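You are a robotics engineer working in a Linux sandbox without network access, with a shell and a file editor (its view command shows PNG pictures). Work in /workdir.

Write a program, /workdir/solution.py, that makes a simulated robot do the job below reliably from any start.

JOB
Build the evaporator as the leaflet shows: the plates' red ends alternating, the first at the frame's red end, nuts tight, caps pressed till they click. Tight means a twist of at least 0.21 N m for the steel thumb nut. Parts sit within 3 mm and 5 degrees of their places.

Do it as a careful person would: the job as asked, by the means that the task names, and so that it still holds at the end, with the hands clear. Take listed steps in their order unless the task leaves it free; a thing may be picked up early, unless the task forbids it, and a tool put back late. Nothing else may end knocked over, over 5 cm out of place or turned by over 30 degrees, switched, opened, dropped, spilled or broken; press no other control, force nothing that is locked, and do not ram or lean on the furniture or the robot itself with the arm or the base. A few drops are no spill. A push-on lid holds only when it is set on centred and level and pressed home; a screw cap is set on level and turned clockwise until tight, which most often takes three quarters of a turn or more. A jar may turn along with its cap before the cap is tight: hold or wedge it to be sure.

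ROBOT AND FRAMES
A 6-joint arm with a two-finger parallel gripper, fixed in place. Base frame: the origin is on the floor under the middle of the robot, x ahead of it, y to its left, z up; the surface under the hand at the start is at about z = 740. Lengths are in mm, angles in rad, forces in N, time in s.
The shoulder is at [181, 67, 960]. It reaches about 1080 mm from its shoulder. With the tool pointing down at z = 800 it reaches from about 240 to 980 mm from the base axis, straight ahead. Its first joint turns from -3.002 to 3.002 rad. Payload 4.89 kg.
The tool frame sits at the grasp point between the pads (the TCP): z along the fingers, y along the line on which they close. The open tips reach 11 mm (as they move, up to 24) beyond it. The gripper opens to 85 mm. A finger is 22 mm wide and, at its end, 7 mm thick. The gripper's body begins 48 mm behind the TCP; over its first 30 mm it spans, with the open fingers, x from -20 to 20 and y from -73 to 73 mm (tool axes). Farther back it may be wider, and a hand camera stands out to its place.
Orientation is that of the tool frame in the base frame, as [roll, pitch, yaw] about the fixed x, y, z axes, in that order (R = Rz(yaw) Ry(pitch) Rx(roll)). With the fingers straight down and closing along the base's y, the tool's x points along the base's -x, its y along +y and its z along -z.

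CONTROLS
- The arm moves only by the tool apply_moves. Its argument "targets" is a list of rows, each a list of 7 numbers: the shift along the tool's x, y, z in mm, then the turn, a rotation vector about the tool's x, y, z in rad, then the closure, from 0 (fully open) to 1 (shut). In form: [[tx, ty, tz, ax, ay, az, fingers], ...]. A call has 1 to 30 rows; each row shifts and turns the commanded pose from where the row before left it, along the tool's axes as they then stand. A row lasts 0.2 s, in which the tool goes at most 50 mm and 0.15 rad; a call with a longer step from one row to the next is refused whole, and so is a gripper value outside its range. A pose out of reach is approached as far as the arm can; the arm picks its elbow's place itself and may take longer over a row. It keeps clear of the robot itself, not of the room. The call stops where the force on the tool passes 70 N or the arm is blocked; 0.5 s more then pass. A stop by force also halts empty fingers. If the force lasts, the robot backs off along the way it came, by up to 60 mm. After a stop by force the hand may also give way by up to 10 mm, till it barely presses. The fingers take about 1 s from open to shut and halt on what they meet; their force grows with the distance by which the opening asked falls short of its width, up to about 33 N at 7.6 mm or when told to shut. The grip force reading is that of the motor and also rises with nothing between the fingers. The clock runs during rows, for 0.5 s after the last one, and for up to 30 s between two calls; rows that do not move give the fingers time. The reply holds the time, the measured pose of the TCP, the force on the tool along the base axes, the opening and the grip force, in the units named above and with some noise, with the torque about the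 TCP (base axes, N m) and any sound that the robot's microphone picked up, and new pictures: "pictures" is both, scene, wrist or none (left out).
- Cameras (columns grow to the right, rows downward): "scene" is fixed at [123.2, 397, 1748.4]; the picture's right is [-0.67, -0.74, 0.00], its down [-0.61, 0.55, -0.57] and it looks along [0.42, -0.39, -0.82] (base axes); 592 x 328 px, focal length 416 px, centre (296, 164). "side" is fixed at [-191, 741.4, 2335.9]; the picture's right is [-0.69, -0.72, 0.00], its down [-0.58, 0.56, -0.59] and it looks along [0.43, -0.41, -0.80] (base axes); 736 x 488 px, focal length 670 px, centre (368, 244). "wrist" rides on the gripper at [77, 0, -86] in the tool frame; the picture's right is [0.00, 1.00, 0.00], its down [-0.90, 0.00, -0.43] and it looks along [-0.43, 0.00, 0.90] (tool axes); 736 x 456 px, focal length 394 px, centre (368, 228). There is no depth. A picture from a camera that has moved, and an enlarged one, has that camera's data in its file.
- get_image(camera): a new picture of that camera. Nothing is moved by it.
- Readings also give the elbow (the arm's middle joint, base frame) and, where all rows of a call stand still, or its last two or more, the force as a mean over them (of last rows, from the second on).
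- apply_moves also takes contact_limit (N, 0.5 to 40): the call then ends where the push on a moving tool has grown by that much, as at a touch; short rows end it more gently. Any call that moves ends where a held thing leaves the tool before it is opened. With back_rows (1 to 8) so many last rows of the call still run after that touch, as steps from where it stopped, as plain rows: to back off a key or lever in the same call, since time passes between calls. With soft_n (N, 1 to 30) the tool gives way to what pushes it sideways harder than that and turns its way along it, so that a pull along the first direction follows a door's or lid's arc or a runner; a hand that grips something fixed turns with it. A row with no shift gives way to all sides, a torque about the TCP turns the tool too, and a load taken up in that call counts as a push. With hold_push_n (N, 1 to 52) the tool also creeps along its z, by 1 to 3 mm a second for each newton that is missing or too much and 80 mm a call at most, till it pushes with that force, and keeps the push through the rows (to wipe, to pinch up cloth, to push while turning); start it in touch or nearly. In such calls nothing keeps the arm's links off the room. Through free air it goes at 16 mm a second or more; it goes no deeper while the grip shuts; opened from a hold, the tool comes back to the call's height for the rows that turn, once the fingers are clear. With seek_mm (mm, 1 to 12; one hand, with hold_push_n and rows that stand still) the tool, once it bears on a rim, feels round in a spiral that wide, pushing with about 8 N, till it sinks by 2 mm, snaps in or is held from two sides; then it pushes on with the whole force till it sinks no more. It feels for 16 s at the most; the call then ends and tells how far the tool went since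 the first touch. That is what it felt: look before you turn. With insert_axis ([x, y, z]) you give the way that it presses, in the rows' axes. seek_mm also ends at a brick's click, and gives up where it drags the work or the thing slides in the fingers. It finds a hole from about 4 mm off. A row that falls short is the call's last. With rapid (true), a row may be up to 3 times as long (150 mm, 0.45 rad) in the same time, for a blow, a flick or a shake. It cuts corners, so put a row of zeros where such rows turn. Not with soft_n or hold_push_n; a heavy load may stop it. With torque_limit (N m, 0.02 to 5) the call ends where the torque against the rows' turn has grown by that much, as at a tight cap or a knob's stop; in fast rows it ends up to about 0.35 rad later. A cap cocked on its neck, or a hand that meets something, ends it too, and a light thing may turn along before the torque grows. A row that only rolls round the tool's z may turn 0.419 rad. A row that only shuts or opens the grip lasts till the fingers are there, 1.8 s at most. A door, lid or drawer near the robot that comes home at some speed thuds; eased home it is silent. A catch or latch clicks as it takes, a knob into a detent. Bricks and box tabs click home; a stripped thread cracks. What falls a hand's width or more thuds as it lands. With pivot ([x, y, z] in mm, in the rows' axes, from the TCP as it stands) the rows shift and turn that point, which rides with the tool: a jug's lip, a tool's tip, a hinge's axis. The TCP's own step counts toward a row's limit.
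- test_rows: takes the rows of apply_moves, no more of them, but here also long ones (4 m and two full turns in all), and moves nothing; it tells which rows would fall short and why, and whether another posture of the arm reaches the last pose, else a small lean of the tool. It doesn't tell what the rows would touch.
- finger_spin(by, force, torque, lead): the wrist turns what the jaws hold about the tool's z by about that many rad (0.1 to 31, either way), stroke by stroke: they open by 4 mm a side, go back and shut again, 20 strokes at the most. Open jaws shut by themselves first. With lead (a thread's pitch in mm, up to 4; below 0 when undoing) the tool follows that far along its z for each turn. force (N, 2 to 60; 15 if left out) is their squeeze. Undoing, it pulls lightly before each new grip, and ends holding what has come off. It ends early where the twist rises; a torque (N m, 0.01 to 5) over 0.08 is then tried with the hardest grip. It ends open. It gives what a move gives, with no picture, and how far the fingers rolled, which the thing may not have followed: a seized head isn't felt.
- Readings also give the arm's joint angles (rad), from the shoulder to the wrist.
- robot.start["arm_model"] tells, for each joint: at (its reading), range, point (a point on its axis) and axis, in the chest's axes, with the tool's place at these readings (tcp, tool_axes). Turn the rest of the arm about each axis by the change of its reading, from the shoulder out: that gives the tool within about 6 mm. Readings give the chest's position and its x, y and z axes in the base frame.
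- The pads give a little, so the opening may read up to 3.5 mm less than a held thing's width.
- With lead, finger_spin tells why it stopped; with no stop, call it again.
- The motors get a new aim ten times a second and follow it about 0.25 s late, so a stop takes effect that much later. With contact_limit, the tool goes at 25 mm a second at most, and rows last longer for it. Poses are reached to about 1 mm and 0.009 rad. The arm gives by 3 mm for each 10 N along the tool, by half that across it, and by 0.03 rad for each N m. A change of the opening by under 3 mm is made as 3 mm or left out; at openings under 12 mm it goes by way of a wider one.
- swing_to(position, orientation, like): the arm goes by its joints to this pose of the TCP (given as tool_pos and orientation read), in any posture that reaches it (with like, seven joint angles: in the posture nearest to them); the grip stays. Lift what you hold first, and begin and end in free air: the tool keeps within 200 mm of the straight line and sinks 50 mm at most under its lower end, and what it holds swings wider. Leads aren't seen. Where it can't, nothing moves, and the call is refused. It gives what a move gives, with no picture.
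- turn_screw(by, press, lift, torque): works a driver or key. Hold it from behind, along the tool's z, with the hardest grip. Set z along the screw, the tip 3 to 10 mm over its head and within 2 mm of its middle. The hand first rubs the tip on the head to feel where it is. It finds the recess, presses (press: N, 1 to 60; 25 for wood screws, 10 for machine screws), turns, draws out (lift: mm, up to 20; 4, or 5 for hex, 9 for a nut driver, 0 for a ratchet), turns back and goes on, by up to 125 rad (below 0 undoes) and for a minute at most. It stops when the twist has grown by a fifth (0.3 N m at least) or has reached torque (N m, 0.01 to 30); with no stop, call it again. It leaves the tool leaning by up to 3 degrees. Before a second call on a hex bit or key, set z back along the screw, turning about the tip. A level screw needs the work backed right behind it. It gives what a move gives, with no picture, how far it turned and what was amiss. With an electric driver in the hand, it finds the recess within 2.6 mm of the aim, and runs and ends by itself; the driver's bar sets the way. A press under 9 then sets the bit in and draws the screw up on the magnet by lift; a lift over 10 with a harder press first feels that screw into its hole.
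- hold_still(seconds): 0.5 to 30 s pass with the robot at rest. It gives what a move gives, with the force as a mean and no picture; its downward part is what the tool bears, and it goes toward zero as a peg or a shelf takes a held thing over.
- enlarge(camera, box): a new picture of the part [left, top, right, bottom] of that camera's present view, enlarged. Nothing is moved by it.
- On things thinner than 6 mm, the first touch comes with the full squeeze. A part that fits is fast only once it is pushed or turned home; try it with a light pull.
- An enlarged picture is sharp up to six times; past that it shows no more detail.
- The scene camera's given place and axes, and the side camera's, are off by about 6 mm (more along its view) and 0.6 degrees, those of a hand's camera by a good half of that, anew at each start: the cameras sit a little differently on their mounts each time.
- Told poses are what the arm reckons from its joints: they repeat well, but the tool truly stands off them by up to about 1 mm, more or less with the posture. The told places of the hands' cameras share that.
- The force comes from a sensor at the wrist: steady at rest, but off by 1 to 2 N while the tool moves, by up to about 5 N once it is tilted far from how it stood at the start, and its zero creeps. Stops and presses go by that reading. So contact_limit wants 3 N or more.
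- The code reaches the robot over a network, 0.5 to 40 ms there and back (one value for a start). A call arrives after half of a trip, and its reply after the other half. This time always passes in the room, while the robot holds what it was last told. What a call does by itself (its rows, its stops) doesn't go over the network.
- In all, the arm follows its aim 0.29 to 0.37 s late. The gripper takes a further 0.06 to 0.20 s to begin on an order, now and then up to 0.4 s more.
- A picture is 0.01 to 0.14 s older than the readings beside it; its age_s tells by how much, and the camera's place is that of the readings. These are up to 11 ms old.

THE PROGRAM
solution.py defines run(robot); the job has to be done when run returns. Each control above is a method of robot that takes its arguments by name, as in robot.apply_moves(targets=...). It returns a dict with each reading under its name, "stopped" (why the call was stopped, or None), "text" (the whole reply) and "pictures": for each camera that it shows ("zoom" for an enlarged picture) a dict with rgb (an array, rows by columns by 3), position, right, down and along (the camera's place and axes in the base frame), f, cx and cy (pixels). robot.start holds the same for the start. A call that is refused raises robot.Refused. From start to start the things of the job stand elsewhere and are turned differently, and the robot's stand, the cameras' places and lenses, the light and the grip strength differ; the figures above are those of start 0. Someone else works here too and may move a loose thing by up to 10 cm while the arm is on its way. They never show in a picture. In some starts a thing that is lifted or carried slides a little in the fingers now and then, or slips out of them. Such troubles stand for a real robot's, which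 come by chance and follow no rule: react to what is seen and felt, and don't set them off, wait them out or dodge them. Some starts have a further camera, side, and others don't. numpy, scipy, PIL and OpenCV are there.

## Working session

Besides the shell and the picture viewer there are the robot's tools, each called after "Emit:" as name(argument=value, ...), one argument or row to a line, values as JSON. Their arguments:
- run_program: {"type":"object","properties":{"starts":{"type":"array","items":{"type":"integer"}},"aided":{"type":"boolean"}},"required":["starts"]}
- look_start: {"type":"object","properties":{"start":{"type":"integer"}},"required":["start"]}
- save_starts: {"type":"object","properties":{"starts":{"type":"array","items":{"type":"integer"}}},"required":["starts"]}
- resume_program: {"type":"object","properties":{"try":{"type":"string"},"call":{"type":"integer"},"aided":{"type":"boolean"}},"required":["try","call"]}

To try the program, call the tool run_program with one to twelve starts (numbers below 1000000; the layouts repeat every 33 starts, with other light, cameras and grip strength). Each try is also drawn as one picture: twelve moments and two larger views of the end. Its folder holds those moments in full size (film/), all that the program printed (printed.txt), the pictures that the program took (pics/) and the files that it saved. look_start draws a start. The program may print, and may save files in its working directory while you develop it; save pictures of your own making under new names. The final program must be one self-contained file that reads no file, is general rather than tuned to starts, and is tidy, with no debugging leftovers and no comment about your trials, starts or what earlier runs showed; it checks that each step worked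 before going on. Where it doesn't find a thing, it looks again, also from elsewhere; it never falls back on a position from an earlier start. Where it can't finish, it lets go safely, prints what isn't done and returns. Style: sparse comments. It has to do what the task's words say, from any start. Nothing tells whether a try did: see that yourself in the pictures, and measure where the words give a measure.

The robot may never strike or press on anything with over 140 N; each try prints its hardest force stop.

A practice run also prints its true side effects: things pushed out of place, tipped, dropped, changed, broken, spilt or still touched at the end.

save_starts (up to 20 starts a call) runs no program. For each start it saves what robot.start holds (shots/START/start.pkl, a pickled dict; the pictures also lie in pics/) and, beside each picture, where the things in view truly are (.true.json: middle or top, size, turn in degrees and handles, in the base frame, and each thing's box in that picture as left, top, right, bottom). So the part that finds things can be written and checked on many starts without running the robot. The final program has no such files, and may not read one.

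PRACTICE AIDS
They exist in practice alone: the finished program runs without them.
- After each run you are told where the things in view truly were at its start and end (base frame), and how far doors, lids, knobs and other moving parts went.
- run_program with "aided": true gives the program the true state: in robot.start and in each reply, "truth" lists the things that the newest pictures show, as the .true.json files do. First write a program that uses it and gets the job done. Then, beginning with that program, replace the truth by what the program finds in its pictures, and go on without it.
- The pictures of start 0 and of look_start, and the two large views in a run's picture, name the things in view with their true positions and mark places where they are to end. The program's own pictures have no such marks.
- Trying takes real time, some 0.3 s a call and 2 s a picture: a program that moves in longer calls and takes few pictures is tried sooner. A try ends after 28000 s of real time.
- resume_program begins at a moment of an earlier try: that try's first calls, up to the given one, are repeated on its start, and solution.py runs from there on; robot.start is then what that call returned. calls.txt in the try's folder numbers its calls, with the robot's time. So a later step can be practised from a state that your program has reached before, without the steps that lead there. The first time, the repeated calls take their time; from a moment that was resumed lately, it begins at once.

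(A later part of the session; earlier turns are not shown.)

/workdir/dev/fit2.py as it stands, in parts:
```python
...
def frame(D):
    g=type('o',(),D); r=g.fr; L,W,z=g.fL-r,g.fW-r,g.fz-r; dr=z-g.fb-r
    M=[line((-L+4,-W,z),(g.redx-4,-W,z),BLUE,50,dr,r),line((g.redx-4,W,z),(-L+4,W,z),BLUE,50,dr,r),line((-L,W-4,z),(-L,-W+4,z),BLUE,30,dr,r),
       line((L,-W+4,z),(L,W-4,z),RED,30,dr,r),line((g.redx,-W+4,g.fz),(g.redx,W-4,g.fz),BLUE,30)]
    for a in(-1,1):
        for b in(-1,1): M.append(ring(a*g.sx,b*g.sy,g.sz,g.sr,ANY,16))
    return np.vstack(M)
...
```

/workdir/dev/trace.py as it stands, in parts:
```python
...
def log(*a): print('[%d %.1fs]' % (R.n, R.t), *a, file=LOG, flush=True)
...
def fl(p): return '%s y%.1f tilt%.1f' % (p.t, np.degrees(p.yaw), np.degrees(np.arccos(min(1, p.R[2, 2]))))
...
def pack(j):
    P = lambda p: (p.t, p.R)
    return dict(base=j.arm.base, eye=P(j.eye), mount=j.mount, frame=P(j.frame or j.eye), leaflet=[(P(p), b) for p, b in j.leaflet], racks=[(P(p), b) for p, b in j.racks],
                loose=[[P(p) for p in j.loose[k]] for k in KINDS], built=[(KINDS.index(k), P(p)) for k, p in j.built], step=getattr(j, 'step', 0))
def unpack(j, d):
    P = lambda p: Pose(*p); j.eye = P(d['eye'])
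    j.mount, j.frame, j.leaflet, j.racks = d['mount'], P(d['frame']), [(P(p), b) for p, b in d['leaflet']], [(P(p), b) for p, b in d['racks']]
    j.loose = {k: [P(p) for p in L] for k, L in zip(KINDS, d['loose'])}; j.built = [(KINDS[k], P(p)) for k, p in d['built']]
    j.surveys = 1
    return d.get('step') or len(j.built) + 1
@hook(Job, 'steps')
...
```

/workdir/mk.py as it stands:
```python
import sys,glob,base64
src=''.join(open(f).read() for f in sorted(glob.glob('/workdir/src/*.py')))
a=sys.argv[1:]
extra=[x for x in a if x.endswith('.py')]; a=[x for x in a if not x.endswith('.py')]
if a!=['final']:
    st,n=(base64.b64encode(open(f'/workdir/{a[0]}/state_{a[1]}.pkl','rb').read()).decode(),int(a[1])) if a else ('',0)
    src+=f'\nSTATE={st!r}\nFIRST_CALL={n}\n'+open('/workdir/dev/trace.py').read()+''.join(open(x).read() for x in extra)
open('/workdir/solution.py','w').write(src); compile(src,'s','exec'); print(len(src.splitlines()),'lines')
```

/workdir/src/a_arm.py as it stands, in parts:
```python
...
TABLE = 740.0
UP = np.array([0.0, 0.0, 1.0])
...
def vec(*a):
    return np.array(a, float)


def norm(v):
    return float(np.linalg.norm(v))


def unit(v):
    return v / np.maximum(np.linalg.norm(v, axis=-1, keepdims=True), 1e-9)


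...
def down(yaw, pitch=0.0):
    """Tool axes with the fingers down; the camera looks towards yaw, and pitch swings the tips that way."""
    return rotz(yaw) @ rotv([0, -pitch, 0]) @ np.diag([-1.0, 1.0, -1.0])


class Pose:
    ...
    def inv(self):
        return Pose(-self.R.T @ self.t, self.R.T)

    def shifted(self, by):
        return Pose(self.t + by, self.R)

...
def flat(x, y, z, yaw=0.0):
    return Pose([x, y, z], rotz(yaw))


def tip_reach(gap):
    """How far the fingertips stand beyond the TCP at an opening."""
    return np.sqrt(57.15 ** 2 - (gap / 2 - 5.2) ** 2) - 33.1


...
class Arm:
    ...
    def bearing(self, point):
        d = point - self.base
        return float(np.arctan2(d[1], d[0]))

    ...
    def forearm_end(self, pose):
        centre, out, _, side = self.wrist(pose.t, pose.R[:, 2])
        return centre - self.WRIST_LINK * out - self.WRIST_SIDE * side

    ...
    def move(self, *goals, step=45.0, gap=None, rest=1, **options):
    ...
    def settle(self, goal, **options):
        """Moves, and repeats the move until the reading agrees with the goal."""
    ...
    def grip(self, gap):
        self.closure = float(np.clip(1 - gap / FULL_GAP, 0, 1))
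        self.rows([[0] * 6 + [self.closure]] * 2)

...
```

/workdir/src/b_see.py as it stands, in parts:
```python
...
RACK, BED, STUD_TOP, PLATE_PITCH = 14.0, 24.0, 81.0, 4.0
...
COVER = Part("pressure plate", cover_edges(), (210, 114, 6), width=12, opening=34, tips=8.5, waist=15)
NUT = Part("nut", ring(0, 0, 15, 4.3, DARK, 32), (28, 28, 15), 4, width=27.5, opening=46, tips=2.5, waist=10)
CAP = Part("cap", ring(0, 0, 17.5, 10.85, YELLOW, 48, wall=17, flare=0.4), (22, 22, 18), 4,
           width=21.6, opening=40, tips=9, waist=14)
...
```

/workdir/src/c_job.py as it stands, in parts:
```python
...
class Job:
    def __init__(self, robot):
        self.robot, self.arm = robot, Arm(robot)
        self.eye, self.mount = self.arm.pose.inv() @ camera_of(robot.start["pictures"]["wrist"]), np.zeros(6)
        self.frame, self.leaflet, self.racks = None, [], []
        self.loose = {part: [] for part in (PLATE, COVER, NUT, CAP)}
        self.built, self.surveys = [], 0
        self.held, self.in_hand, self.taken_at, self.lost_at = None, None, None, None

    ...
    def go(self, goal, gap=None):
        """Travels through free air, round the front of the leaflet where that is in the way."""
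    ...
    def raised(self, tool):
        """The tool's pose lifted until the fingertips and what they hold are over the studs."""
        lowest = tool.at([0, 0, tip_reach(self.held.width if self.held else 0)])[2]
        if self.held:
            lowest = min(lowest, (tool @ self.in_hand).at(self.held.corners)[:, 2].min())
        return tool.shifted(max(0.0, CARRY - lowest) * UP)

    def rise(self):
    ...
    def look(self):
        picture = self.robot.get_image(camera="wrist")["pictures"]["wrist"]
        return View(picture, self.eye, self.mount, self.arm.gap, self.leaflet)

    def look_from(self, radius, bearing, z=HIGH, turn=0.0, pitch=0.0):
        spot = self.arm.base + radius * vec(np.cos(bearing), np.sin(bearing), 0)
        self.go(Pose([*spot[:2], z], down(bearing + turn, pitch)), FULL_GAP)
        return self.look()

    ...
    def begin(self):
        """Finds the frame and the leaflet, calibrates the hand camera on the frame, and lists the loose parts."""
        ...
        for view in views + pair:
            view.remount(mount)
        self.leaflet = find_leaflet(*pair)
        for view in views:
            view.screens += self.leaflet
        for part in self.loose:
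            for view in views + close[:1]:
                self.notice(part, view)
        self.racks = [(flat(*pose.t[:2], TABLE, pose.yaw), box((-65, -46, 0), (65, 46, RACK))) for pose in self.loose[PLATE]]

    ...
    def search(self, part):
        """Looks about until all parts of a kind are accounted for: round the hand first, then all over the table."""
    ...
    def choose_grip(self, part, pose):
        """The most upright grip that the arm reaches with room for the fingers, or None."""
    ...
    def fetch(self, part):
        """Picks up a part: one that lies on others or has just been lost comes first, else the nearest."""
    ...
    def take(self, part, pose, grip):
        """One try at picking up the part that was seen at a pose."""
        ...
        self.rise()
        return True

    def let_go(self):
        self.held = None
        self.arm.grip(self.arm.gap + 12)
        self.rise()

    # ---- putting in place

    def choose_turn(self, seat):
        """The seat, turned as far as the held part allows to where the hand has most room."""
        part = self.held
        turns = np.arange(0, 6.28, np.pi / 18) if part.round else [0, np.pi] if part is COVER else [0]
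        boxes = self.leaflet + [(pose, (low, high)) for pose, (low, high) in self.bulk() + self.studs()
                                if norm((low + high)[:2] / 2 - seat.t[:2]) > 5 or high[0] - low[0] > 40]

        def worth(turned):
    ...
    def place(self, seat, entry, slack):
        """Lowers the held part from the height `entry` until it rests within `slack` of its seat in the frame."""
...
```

View /workdir/m1.png

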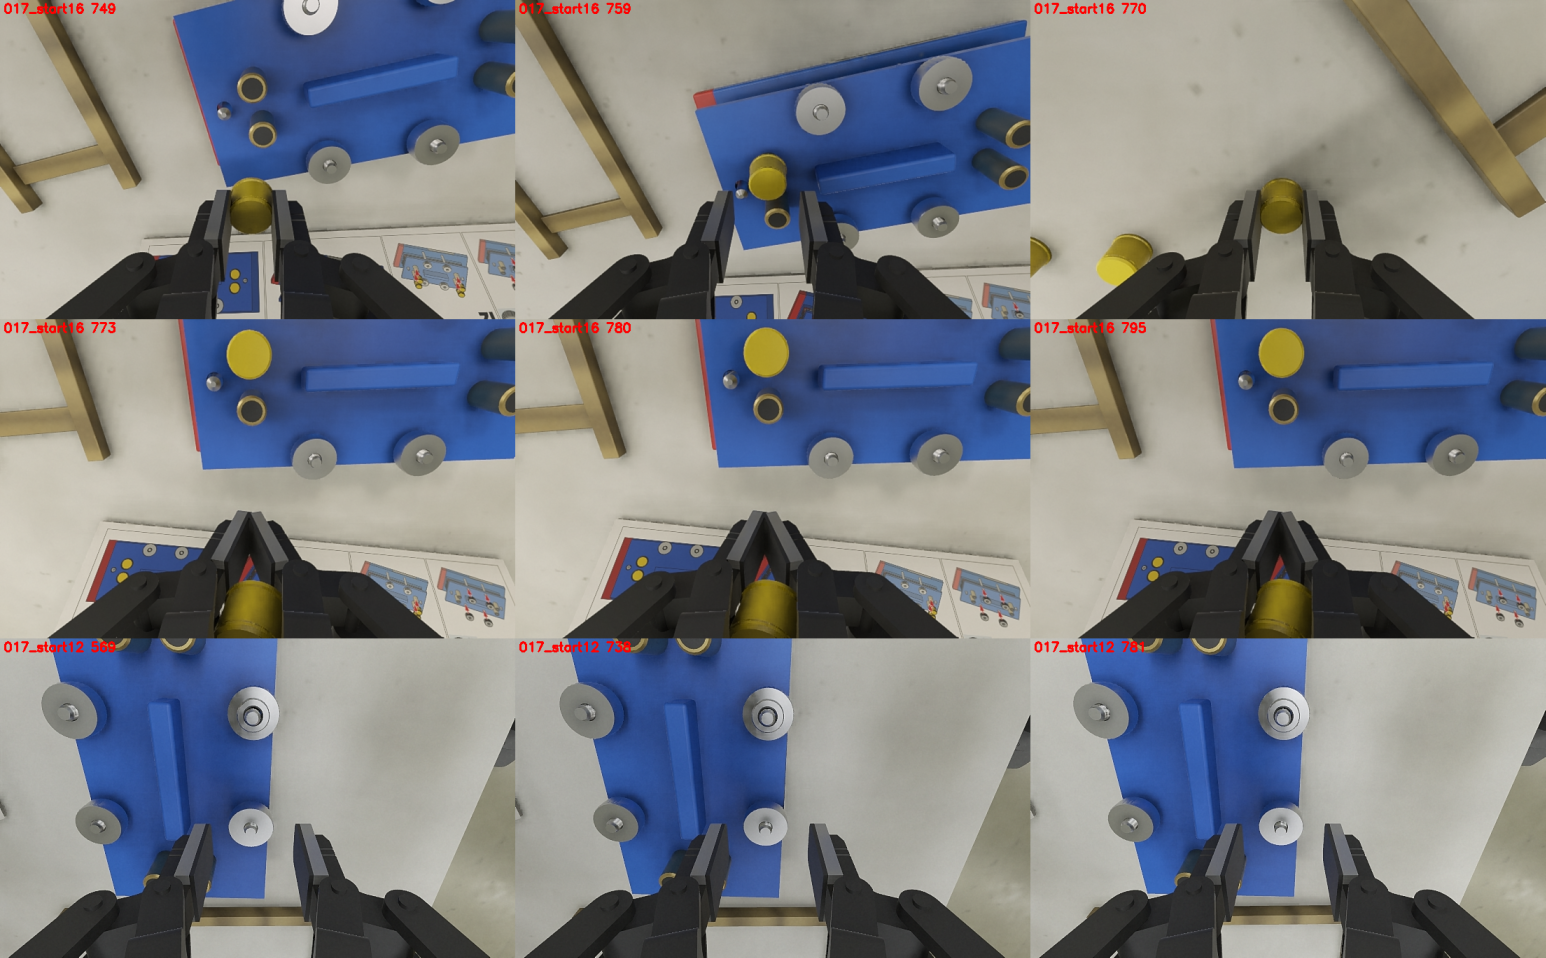

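```bash
cd /workdir && python - <<'E'
s=open('src/c_job.py').read()
s=s.replace('''        self.frame, self.leaflet, self.racks = None, [], []''','''        self.frame, self.clearing, self.leaflet, self.racks = None, None, [], []''')
s=s.replace('''    # ---- putting in place
''','''    def set_down(self, tool):
        """Lowers what is held until it touches, and opens the fingers."""
        arm = self.arm
        self.go(self.raised(tool))
        arm.settle(tool.shifted(25 * UP), step=15, contact_limit=8)
        arm.move(tool.shifted(-UP), step=3, contact_limit=4)
        self.held = None
        arm.grip(arm.gap + 4)
        arm.grip(arm.gap + 8)

    # ---- righting a fallen nut or cap

    def clear_spot(self):
        """Where the pressure plate lay; x runs along the frame, the way that leaves the arm most room to swing."""
        front = unit((self.clearing - self.frame.t) * [1, 1, 0])
        spots = [flat(*(self.clearing + 25 * front)[:2], TABLE, self.frame.yaw + turn) for turn in (0, np.pi)]
        return max(spots, key=lambda spot: norm(self.arm.forearm_end(spot @ Pose([0, 0, 25], down(0, -0.96))) - self.arm.base))

    def tip_over(self, part, spot, lying):
        """Gives the part on a spot a quarter turn: grips it from one side and sets it down from the other.
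        The pads' corners stay just off the table both times."""
        def hand(x, z, pitch):
            R = down(0, pitch)
            return spot @ Pose(vec(x, 0, z) - R[:, 2] * tip_reach(part.width), R)

        arm = self.arm
        along, up = (part.height / 2, part.width / 2) if lying else (part.width / 2, part.height / 2)
        first, last = hand(7.3 - along, 10, -0.96), hand(up - 10, 7.3, 0.61)
        arm.move(hand(0, 16, 0), hand(7.3 - along, 16, -0.5), first.shifted(6 * UP), gap=part.opening)
        arm.settle(first, step=3, contact_limit=6)
        arm.grip(0)
        if abs(arm.gap - part.width) > 3:
            return False
        arm.move(first.shifted(25 * UP), last.shifted(25 * UP), step=15)
        arm.settle(last.shifted(6 * UP))
        arm.move(last.shifted(-UP), step=1.5, contact_limit=4)
        arm.grip(part.width + 4)
        arm.grip(part.opening)
        return True

    # ---- putting in place
''')
s=s.replace('''        self.racks = [(flat(''','''        self.search(COVER)
        self.clearing = self.loose[COVER][0].t
        self.racks = [(flat(''')
open('src/c_job.py','w').write(s)
s=open('dev/trace.py').read()
s=s.replace("step=getattr(j, 'step', 0))","step=getattr(j, 'step', 0), clearing=j.clearing)").replace("    j.surveys = 1\n","    j.surveys = 1; j.clearing = d.get('clearing')\n")
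open('dev/trace.py','w').write(s)
E
cat > dev/x1.py <<'E'

def _run(robot):
    j = Job(robot); arm = j.arm; j.begin(); out = []
    j.fetch(COVER); j.place(flat(0, 0, BED), STUD_TOP, 4); j.let_go()
    spot = j.clear_spot(); log('spot', fl(spot))
    def shots(tag):
        j.rise()
        r, b = norm((spot.t - arm.base)[:2]), arm.bearing(spot.t)
        for i, (back, z, turn, side) in enumerate([(0, 134, 0, 0), (0, 134, 1.57, 0), (0, 134, -0.8, 0), (60, 250, 0, 0), (20, 250, 1.57, -50), (20, 250, -1.57, 50), (120, 320, 0, 150)]):
            j.look_from(r - back, b + side / r, TABLE + z, turn); out.append((tag, i, R.n, spot.t, spot.yaw))
        j.go(j.raised(spot @ Pose([0, 0, 30], down(0))), 46)
        arm.move(spot @ Pose([0, 0, 58], down(0))); j.look(); out.append((tag, 7, R.n, spot.t, spot.yaw))
    for part in (NUT, CAP):
        j.fetch(part)
        tool = min((spot @ flat(0, 0, 0, a) @ j.in_hand.inv() for a in np.arange(0, 6.28, .1)), key=lambda t: norm(t.R[:, 0] + spot.R[:, 0]))
        home = j.taken_at; j.set_down(tool)
        for k in range(4):
            ok = j.tip_over(part, spot, k % 2); log('tip', part.name, k, ok, arm.gap, arm.force)
            if k != 2: shots('%s%d' % (part.name, k + 1))
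        j.rise(); j.loose[part] = [flat(*spot.t)]
        if j.take(part, j.loose[part][0], j.choose_grip(part, j.loose[part][0])): j.set_down(home); j.rise()
    pickle.dump(out, open('shots.pkl', 'wb'))
E
python mk.py dev/x1.py
```

```text
1361 lines
```

Emit:
run_program(
  starts=[2,12],
)

```text
start 2: the program ran to its end; ended at 527 s after 332 calls; force stops 0; side effects: none; picture: runs/018_start2/film.png
truly, at the start (base frame, mm): evaporator frame middle [455.0, -512.0, 780.0], turned 43.0 degrees; channel plate middle [509.0, -219.0, 756.0], turned -134.0 degrees; channel plate middle [155.0, -599.0, 756.0], turned -131.0 degrees; channel plate middle [568.0, -278.0, 756.0], turned -134.0 degrees; channel plate middle [219.0, -652.0, 756.0], turned -132.0 degrees; channel plate middle [626.0, -337.0, 756.0], turned -134.0 degrees; channel plate middle [283.0, -705.0, 756.0], turned -131.0 degrees; channel plate middle [685.0, -395.0, 756.0], turned -134.0 degrees; channel plate middle [347.0, -758.0, 756.0], turned -132.0 degrees; blue pressure plate middle [306.0, -406.0, 756.0], turned -135.0 degrees; steel thumb nut middle [738.0, -135.0, 748.0], turned 167.0 degrees; steel thumb nut middle [721.0, -239.0, 748.0], turned 59.0 degrees; steel thumb nut middle [811.0, -183.0, 748.0], turned 170.0 degrees; steel thumb nut middle [855.0, -366.0, 748.0], turned -107.0 degrees; yellow port cap middle [15.0, -722.0, 749.0], turned -17.0 degrees; yellow port cap middle [83.0, -758.0, 749.0], turned 155.0 degrees
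truly, at the end (base frame, mm): evaporator frame middle [455.0, -512.0, 780.0], turned 43.0 degrees; channel plate middle [509.0, -219.0, 756.0], turned -134.0 degrees; channel plate middle [155.0, -599.0, 756.0], turned -131.0 degrees; channel plate middle [568.0, -278.0, 756.0], turned -134.0 degrees; channel plate middle [219.0, -652.0, 756.0], turned -132.0 degrees; channel plate middle [626.0, -337.0, 756.0], turned -134.0 degrees; channel plate middle [283.0, -705.0, 756.0], turned -131.0 degrees; channel plate middle [685.0, -395.0, 756.0], turned -134.0 degrees; channel plate middle [347.0, -758.0, 756.0], turned -132.0 degrees; blue pressure plate middle [454.0, -512.0, 780.0], turned -136.0 degrees; steel thumb nut middle [737.0, -135.0, 748.0], turned 116.0 degrees; steel thumb nut middle [721.0, -239.0, 748.0], turned 59.0 degrees; steel thumb nut middle [811.0, -183.0, 748.0], turned 170.0 degrees; steel thumb nut middle [855.0, -366.0, 748.0], turned -107.0 degrees; yellow port cap middle [15.0, -721.0, 749.0], turned -96.0 degrees; yellow port cap middle [83.0, -758.0, 749.0], turned 155.0 degrees
332

start 12: the program ran to its end; ended at 487 s after 293 calls; force stops 0; side effects: none; picture: runs/018_start12/film.png
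truly, at the start (base frame, mm): evaporator frame middle [593.0, -582.0, 780.0], turned -133.0 degrees; channel plate middle [663.0, -319.0, 756.0], turned -130.0 degrees; channel plate middle [272.0, -674.0, 756.0], turned -125.0 degrees; channel plate middle [725.0, -374.0, 756.0], turned -131.0 degrees; channel plate middle [341.0, -720.0, 756.0], turned -126.0 degrees; channel plate middle [787.0, -429.0, 756.0], turned -130.0 degrees; channel plate middle [410.0, -766.0, 756.0], turned -125.0 degrees; channel plate middle [849.0, -484.0, 756.0], turned -131.0 degrees; channel plate middle [479.0, -812.0, 756.0], turned -126.0 degrees; blue pressure plate middle [482.0, -494.0, 756.0], turned -137.0 degrees; steel thumb nut middle [905.0, -268.0, 748.0], turned 80.0 degrees; steel thumb nut middle [815.0, -142.0, 748.0], turned 41.0 degrees; steel thumb nut middle [862.0, -304.0, 748.0], turned 77.0 degrees; steel thumb nut middle [1026.0, -415.0, 748.0], turned -51.0 degrees; yellow port cap middle [177.0, -864.0, 749.0], turned 44.0 degrees; yellow port cap middle [330.0, -875.0, 749.0], turned -148.0 degrees
truly, at the end (base frame, mm): evaporator frame middle [593.0, -582.0, 780.0], turned -133.0 degrees; channel plate middle [663.0, -319.0, 756.0], turned -130.0 degrees; channel plate middle [272.0, -674.0, 756.0], turned -125.0 degrees; channel plate middle [725.0, -374.0, 756.0], turned -131.0 degrees; channel plate middle [341.0, -720.0, 756.0], turned -126.0 degrees; channel plate middle [787.0, -429.0, 756.0], turned -130.0 degrees; channel plate middle [410.0, -766.0, 756.0], turned -125.0 degrees; channel plate middle [849.0, -484.0, 756.0], turned -131.0 degrees; channel plate middle [479.0, -812.0, 756.0], turned -126.0 degrees; blue pressure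 plate middle [592.0, -582.0, 780.0], turned -134.0 degrees; steel thumb nut middle [905.0, -268.0, 748.0], turned 80.0 degrees; steel thumb nut middle [547.0, -485.0, 748.0], turned -62.0 degrees; steel thumb nut middle [862.0, -304.0, 748.0], turned 77.0 degrees; steel thumb nut middle [1026.0, -415.0, 748.0], turned -51.0 degrees; yellow port cap middle [176.0, -865.0, 749.0], turned -7.0 degrees; yellow port cap middle [330.0, -875.0, 749.0], turned -148.0 degrees
293 miss nut@158
```

```bash
cd /workdir && ls && wc -l src/*.py && cat src/a_arm.py
```

```text
dev
dump.py
m.png
m1.png
m2.png
mk.py
mont.py
pics
runs
shots
solution.py
src
start0
  220 src/a_arm.py
  400 src/b_see.py
  590 src/c_job.py
 1210 total
"""Builds the plate evaporator: channel plates, pressure plate, thumb nuts and port caps."""
from contextlib import suppress
from functools import partial
from itertools import chain, permutations, product

import cv2
import numpy as np
from scipy.ndimage import gaussian_filter1d
from scipy.optimize import least_squares
from scipy.spatial.transform import Rotation

TABLE = 740.0
UP = np.array([0.0, 0.0, 1.0])
FULL_GAP = 85.3


class Failed(Exception):
    pass


# ---------------------------------------------------------------- geometry

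def vec(*a):
    return np.array(a, float)


def norm(v):
    return float(np.linalg.norm(v))


def unit(v):
    return v / np.maximum(np.linalg.norm(v, axis=-1, keepdims=True), 1e-9)


def rotv(v):
    return Rotation.from_rotvec(v).as_matrix()


def turn_of(R):
    return Rotation.from_matrix(R).as_rotvec()


def rotz(a):
    return rotv(a * UP)


def wrap(a):
    return (a + np.pi) % (2 * np.pi) - np.pi


def down(yaw, pitch=0.0):
    """Tool axes with the fingers down; the camera looks towards yaw, and pitch swings the tips that way."""
    return rotz(yaw) @ rotv([0, -pitch, 0]) @ np.diag([-1.0, 1.0, -1.0])


class Pose:
    def __init__(self, t, R=np.eye(3)):
        self.t, self.R = np.array(t, float), R

    def __matmul__(self, other):
        return Pose(self.at(other.t), self.R @ other.R)

    def at(self, points):
        return np.asarray(points, float) @ self.R.T + self.t

    def inv(self):
        return Pose(-self.R.T @ self.t, self.R.T)

    def shifted(self, by):
        return Pose(self.t + by, self.R)

    @property
    def yaw(self):
        return float(np.arctan2(self.R[1, 0], self.R[0, 0]))


def flat(x, y, z, yaw=0.0):
    return Pose([x, y, z], rotz(yaw))


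def tip_reach(gap):
    """How far the fingertips stand beyond the TCP at an opening."""
    return np.sqrt(57.15 ** 2 - (gap / 2 - 5.2) ** 2) - 33.1


# ---------------------------------------------------------------- the arm

class Arm:
    WRIST_BACK, WRIST_LINK, WRIST_SIDE, STRETCH, ROLL_LIMIT = 242.0, 100.0, 134.0, 813.0, 2.98

    def __init__(self, robot):
        self.robot, self.read = robot, robot.start
        chest = Pose(self.read["chest position"], np.array(self.read["chest axes"], float).T)
        self.base = chest.at(self.read["arm_model"]["point"][0])
        self.closure = float(np.clip(1 - self.gap / FULL_GAP, 0, 1))
        self.aim = self.pose
        self.sounds = []

    @property
    def pose(self):
        return Pose(self.read["tool_pos"], Rotation.from_euler("xyz", self.read["orientation"]).as_matrix())

    @property
    def gap(self):
        return self.read["finger_gap"]

    @property
    def force(self):
        return np.array(self.read.get("mean force", self.read["force"]), float)

    def bearing(self, point):
        d = point - self.base
        return float(np.arctan2(d[1], d[0]))

    def wrist(self, point, z):
        """The wrist's centre, and the axes that the last joint's angle is counted from."""
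        centre = point - self.WRIST_BACK * z
        a = self.bearing(centre) - np.arcsin(min(1.0, self.WRIST_SIDE / norm((centre - self.base)[:2])))
        side = vec(-np.sin(a), np.cos(a), 0)
        out = unit(np.cross(z, side))
        return centre, out, np.cross(out, z), side

    def roll(self, pose):
        _, out, across, _ = self.wrist(pose.t, pose.R[:, 2])
        return float(np.arctan2(pose.R[:, 0] @ across, -pose.R[:, 0] @ out))

    def rolled(self, point, z, roll):
        _, out, across, _ = self.wrist(point, z)
        x = across * np.sin(roll) - out * np.cos(roll)
        return Pose(point, np.column_stack([x, np.cross(z, x), z]))

    def forearm_end(self, pose):
        centre, out, _, side = self.wrist(pose.t, pose.R[:, 2])
        return centre - self.WRIST_LINK * out - self.WRIST_SIDE * side

    def reaches(self, pose):
        d = self.forearm_end(pose) - self.base
        return norm(d) < self.STRETCH and norm(d[:2]) > 230 and abs(self.roll(pose)) < self.ROLL_LIMIT

    def note(self, reply):
        self.read = reply
        self.sounds += [str(v) for k, v in reply.items() if "sound" in k or "hear" in k]

    def clicked(self):
        return any(word in sound for sound in self.sounds for word in ("click", "snap"))

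    def rows(self, rows, **options):
        """Runs rows; tells whether all of them ran in full."""
        rows = [[float(v) for v in row] for row in rows]
        for i in range(0, len(rows), 30):
            self.note(self.robot.apply_moves(targets=rows[i:i + 30], **options))
            if self.read["stopped"] or any(k.startswith("out of reach") for k in self.read):
                return False
        return True

    def pulled_in(self, pose):
        """The pose, brought towards the robot as far as it takes to reach it."""
        inward = unit((self.base - pose.t) * [1, 1, 0])
        return next((p for p in (pose.shifted(d * inward) for d in range(0, 250, 8)) if self.reaches(p)), pose)

    def path(self, start, goal, n):
        """Poses along a straight line, with the last joint turning evenly so that it stays in range."""
        z0, z1, r0, r1 = start.R[:, 2], goal.R[:, 2], self.roll(start), self.roll(goal)
        return [self.rolled(start.t + (goal.t - start.t) * s, unit(z0 + (z1 - z0) * s), r0 + (r1 - r0) * s)
                for s in np.arange(1, n) / n] + [goal]

    def leg(self, start, goal, step):
        n = int(max(1, np.ceil(norm(goal.t - start.t) / step)))
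        while True:
            path = self.path(start, goal, n)
            steps = [a.inv() @ b for a, b in zip([start] + path, path)]
            rows = [[*s.t, *turn_of(s.R), self.closure] for s in steps]
            most = max(norm(row[3:6]) for row in rows)
            if most < 0.145:
                return rows
            n = max(n + 1, int(n * most / 0.145))

    def move(self, *goals, step=45.0, gap=None, rest=1, **options):
        if gap is not None:
            self.closure = float(np.clip(1 - gap / FULL_GAP, 0, 1))
        start = self.aim
        rows = [row for a, b in zip((start,) + goals, goals) for row in self.leg(a, b, step)]
        done = self.rows(rows + [[0] * 6 + [self.closure]] * rest, **options)
        goal, now = goals[-1], self.pose
        if not done and "contact_limit" in options and len(goals) == 1:
            way = unit(goal.t - start.t)
            self.aim = Pose(start.t + way * (way @ (now.t - start.t)), goal.R)
        elif not done:
            self.aim = now
        elif options:
            self.aim = goal
        else:
            self.aim = Pose((goal.t + now.t) / 2, rotv(0.3 * turn_of(now.R @ goal.R.T)) @ goal.R)
        return done

    def settle(self, goal, **options):
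        """Moves, and repeats the move until the reading agrees with the goal."""
        for slack in (0.4, 0.5, 0.6, 0.7, 0.8, 0.9):
            if not self.move(goal, **options):
                return False
            now = self.pose
            if norm((now.t - goal.t)[:2]) < slack and abs(turn_of(now.R @ goal.R.T)[2]) < 0.0055:
                break
        return True

    def grip(self, gap):
        self.closure = float(np.clip(1 - gap / FULL_GAP, 0, 1))
        self.rows([[0] * 6 + [self.closure]] * 2)

    def twist(self, angle, **options):
        """Rolls the tool round its own z."""
        n = int(np.ceil(abs(angle) / 0.4))
        done = self.rows([[0, 0, 0, 0, 0, angle / n, self.closure]] * n, **options)
        self.aim = self.aim @ Pose([0, 0, 0], rotz(angle)) if done else self.pose
        return done

    def seek(self):
        """Feels round for a hole straight below, and pushes down into it."""
        self.rows([[0] * 6 + [self.closure]] * 2, hold_push_n=8, seek_mm=4, insert_axis=(-self.pose.R[2]).tolist())
        self.aim = self.pose
```

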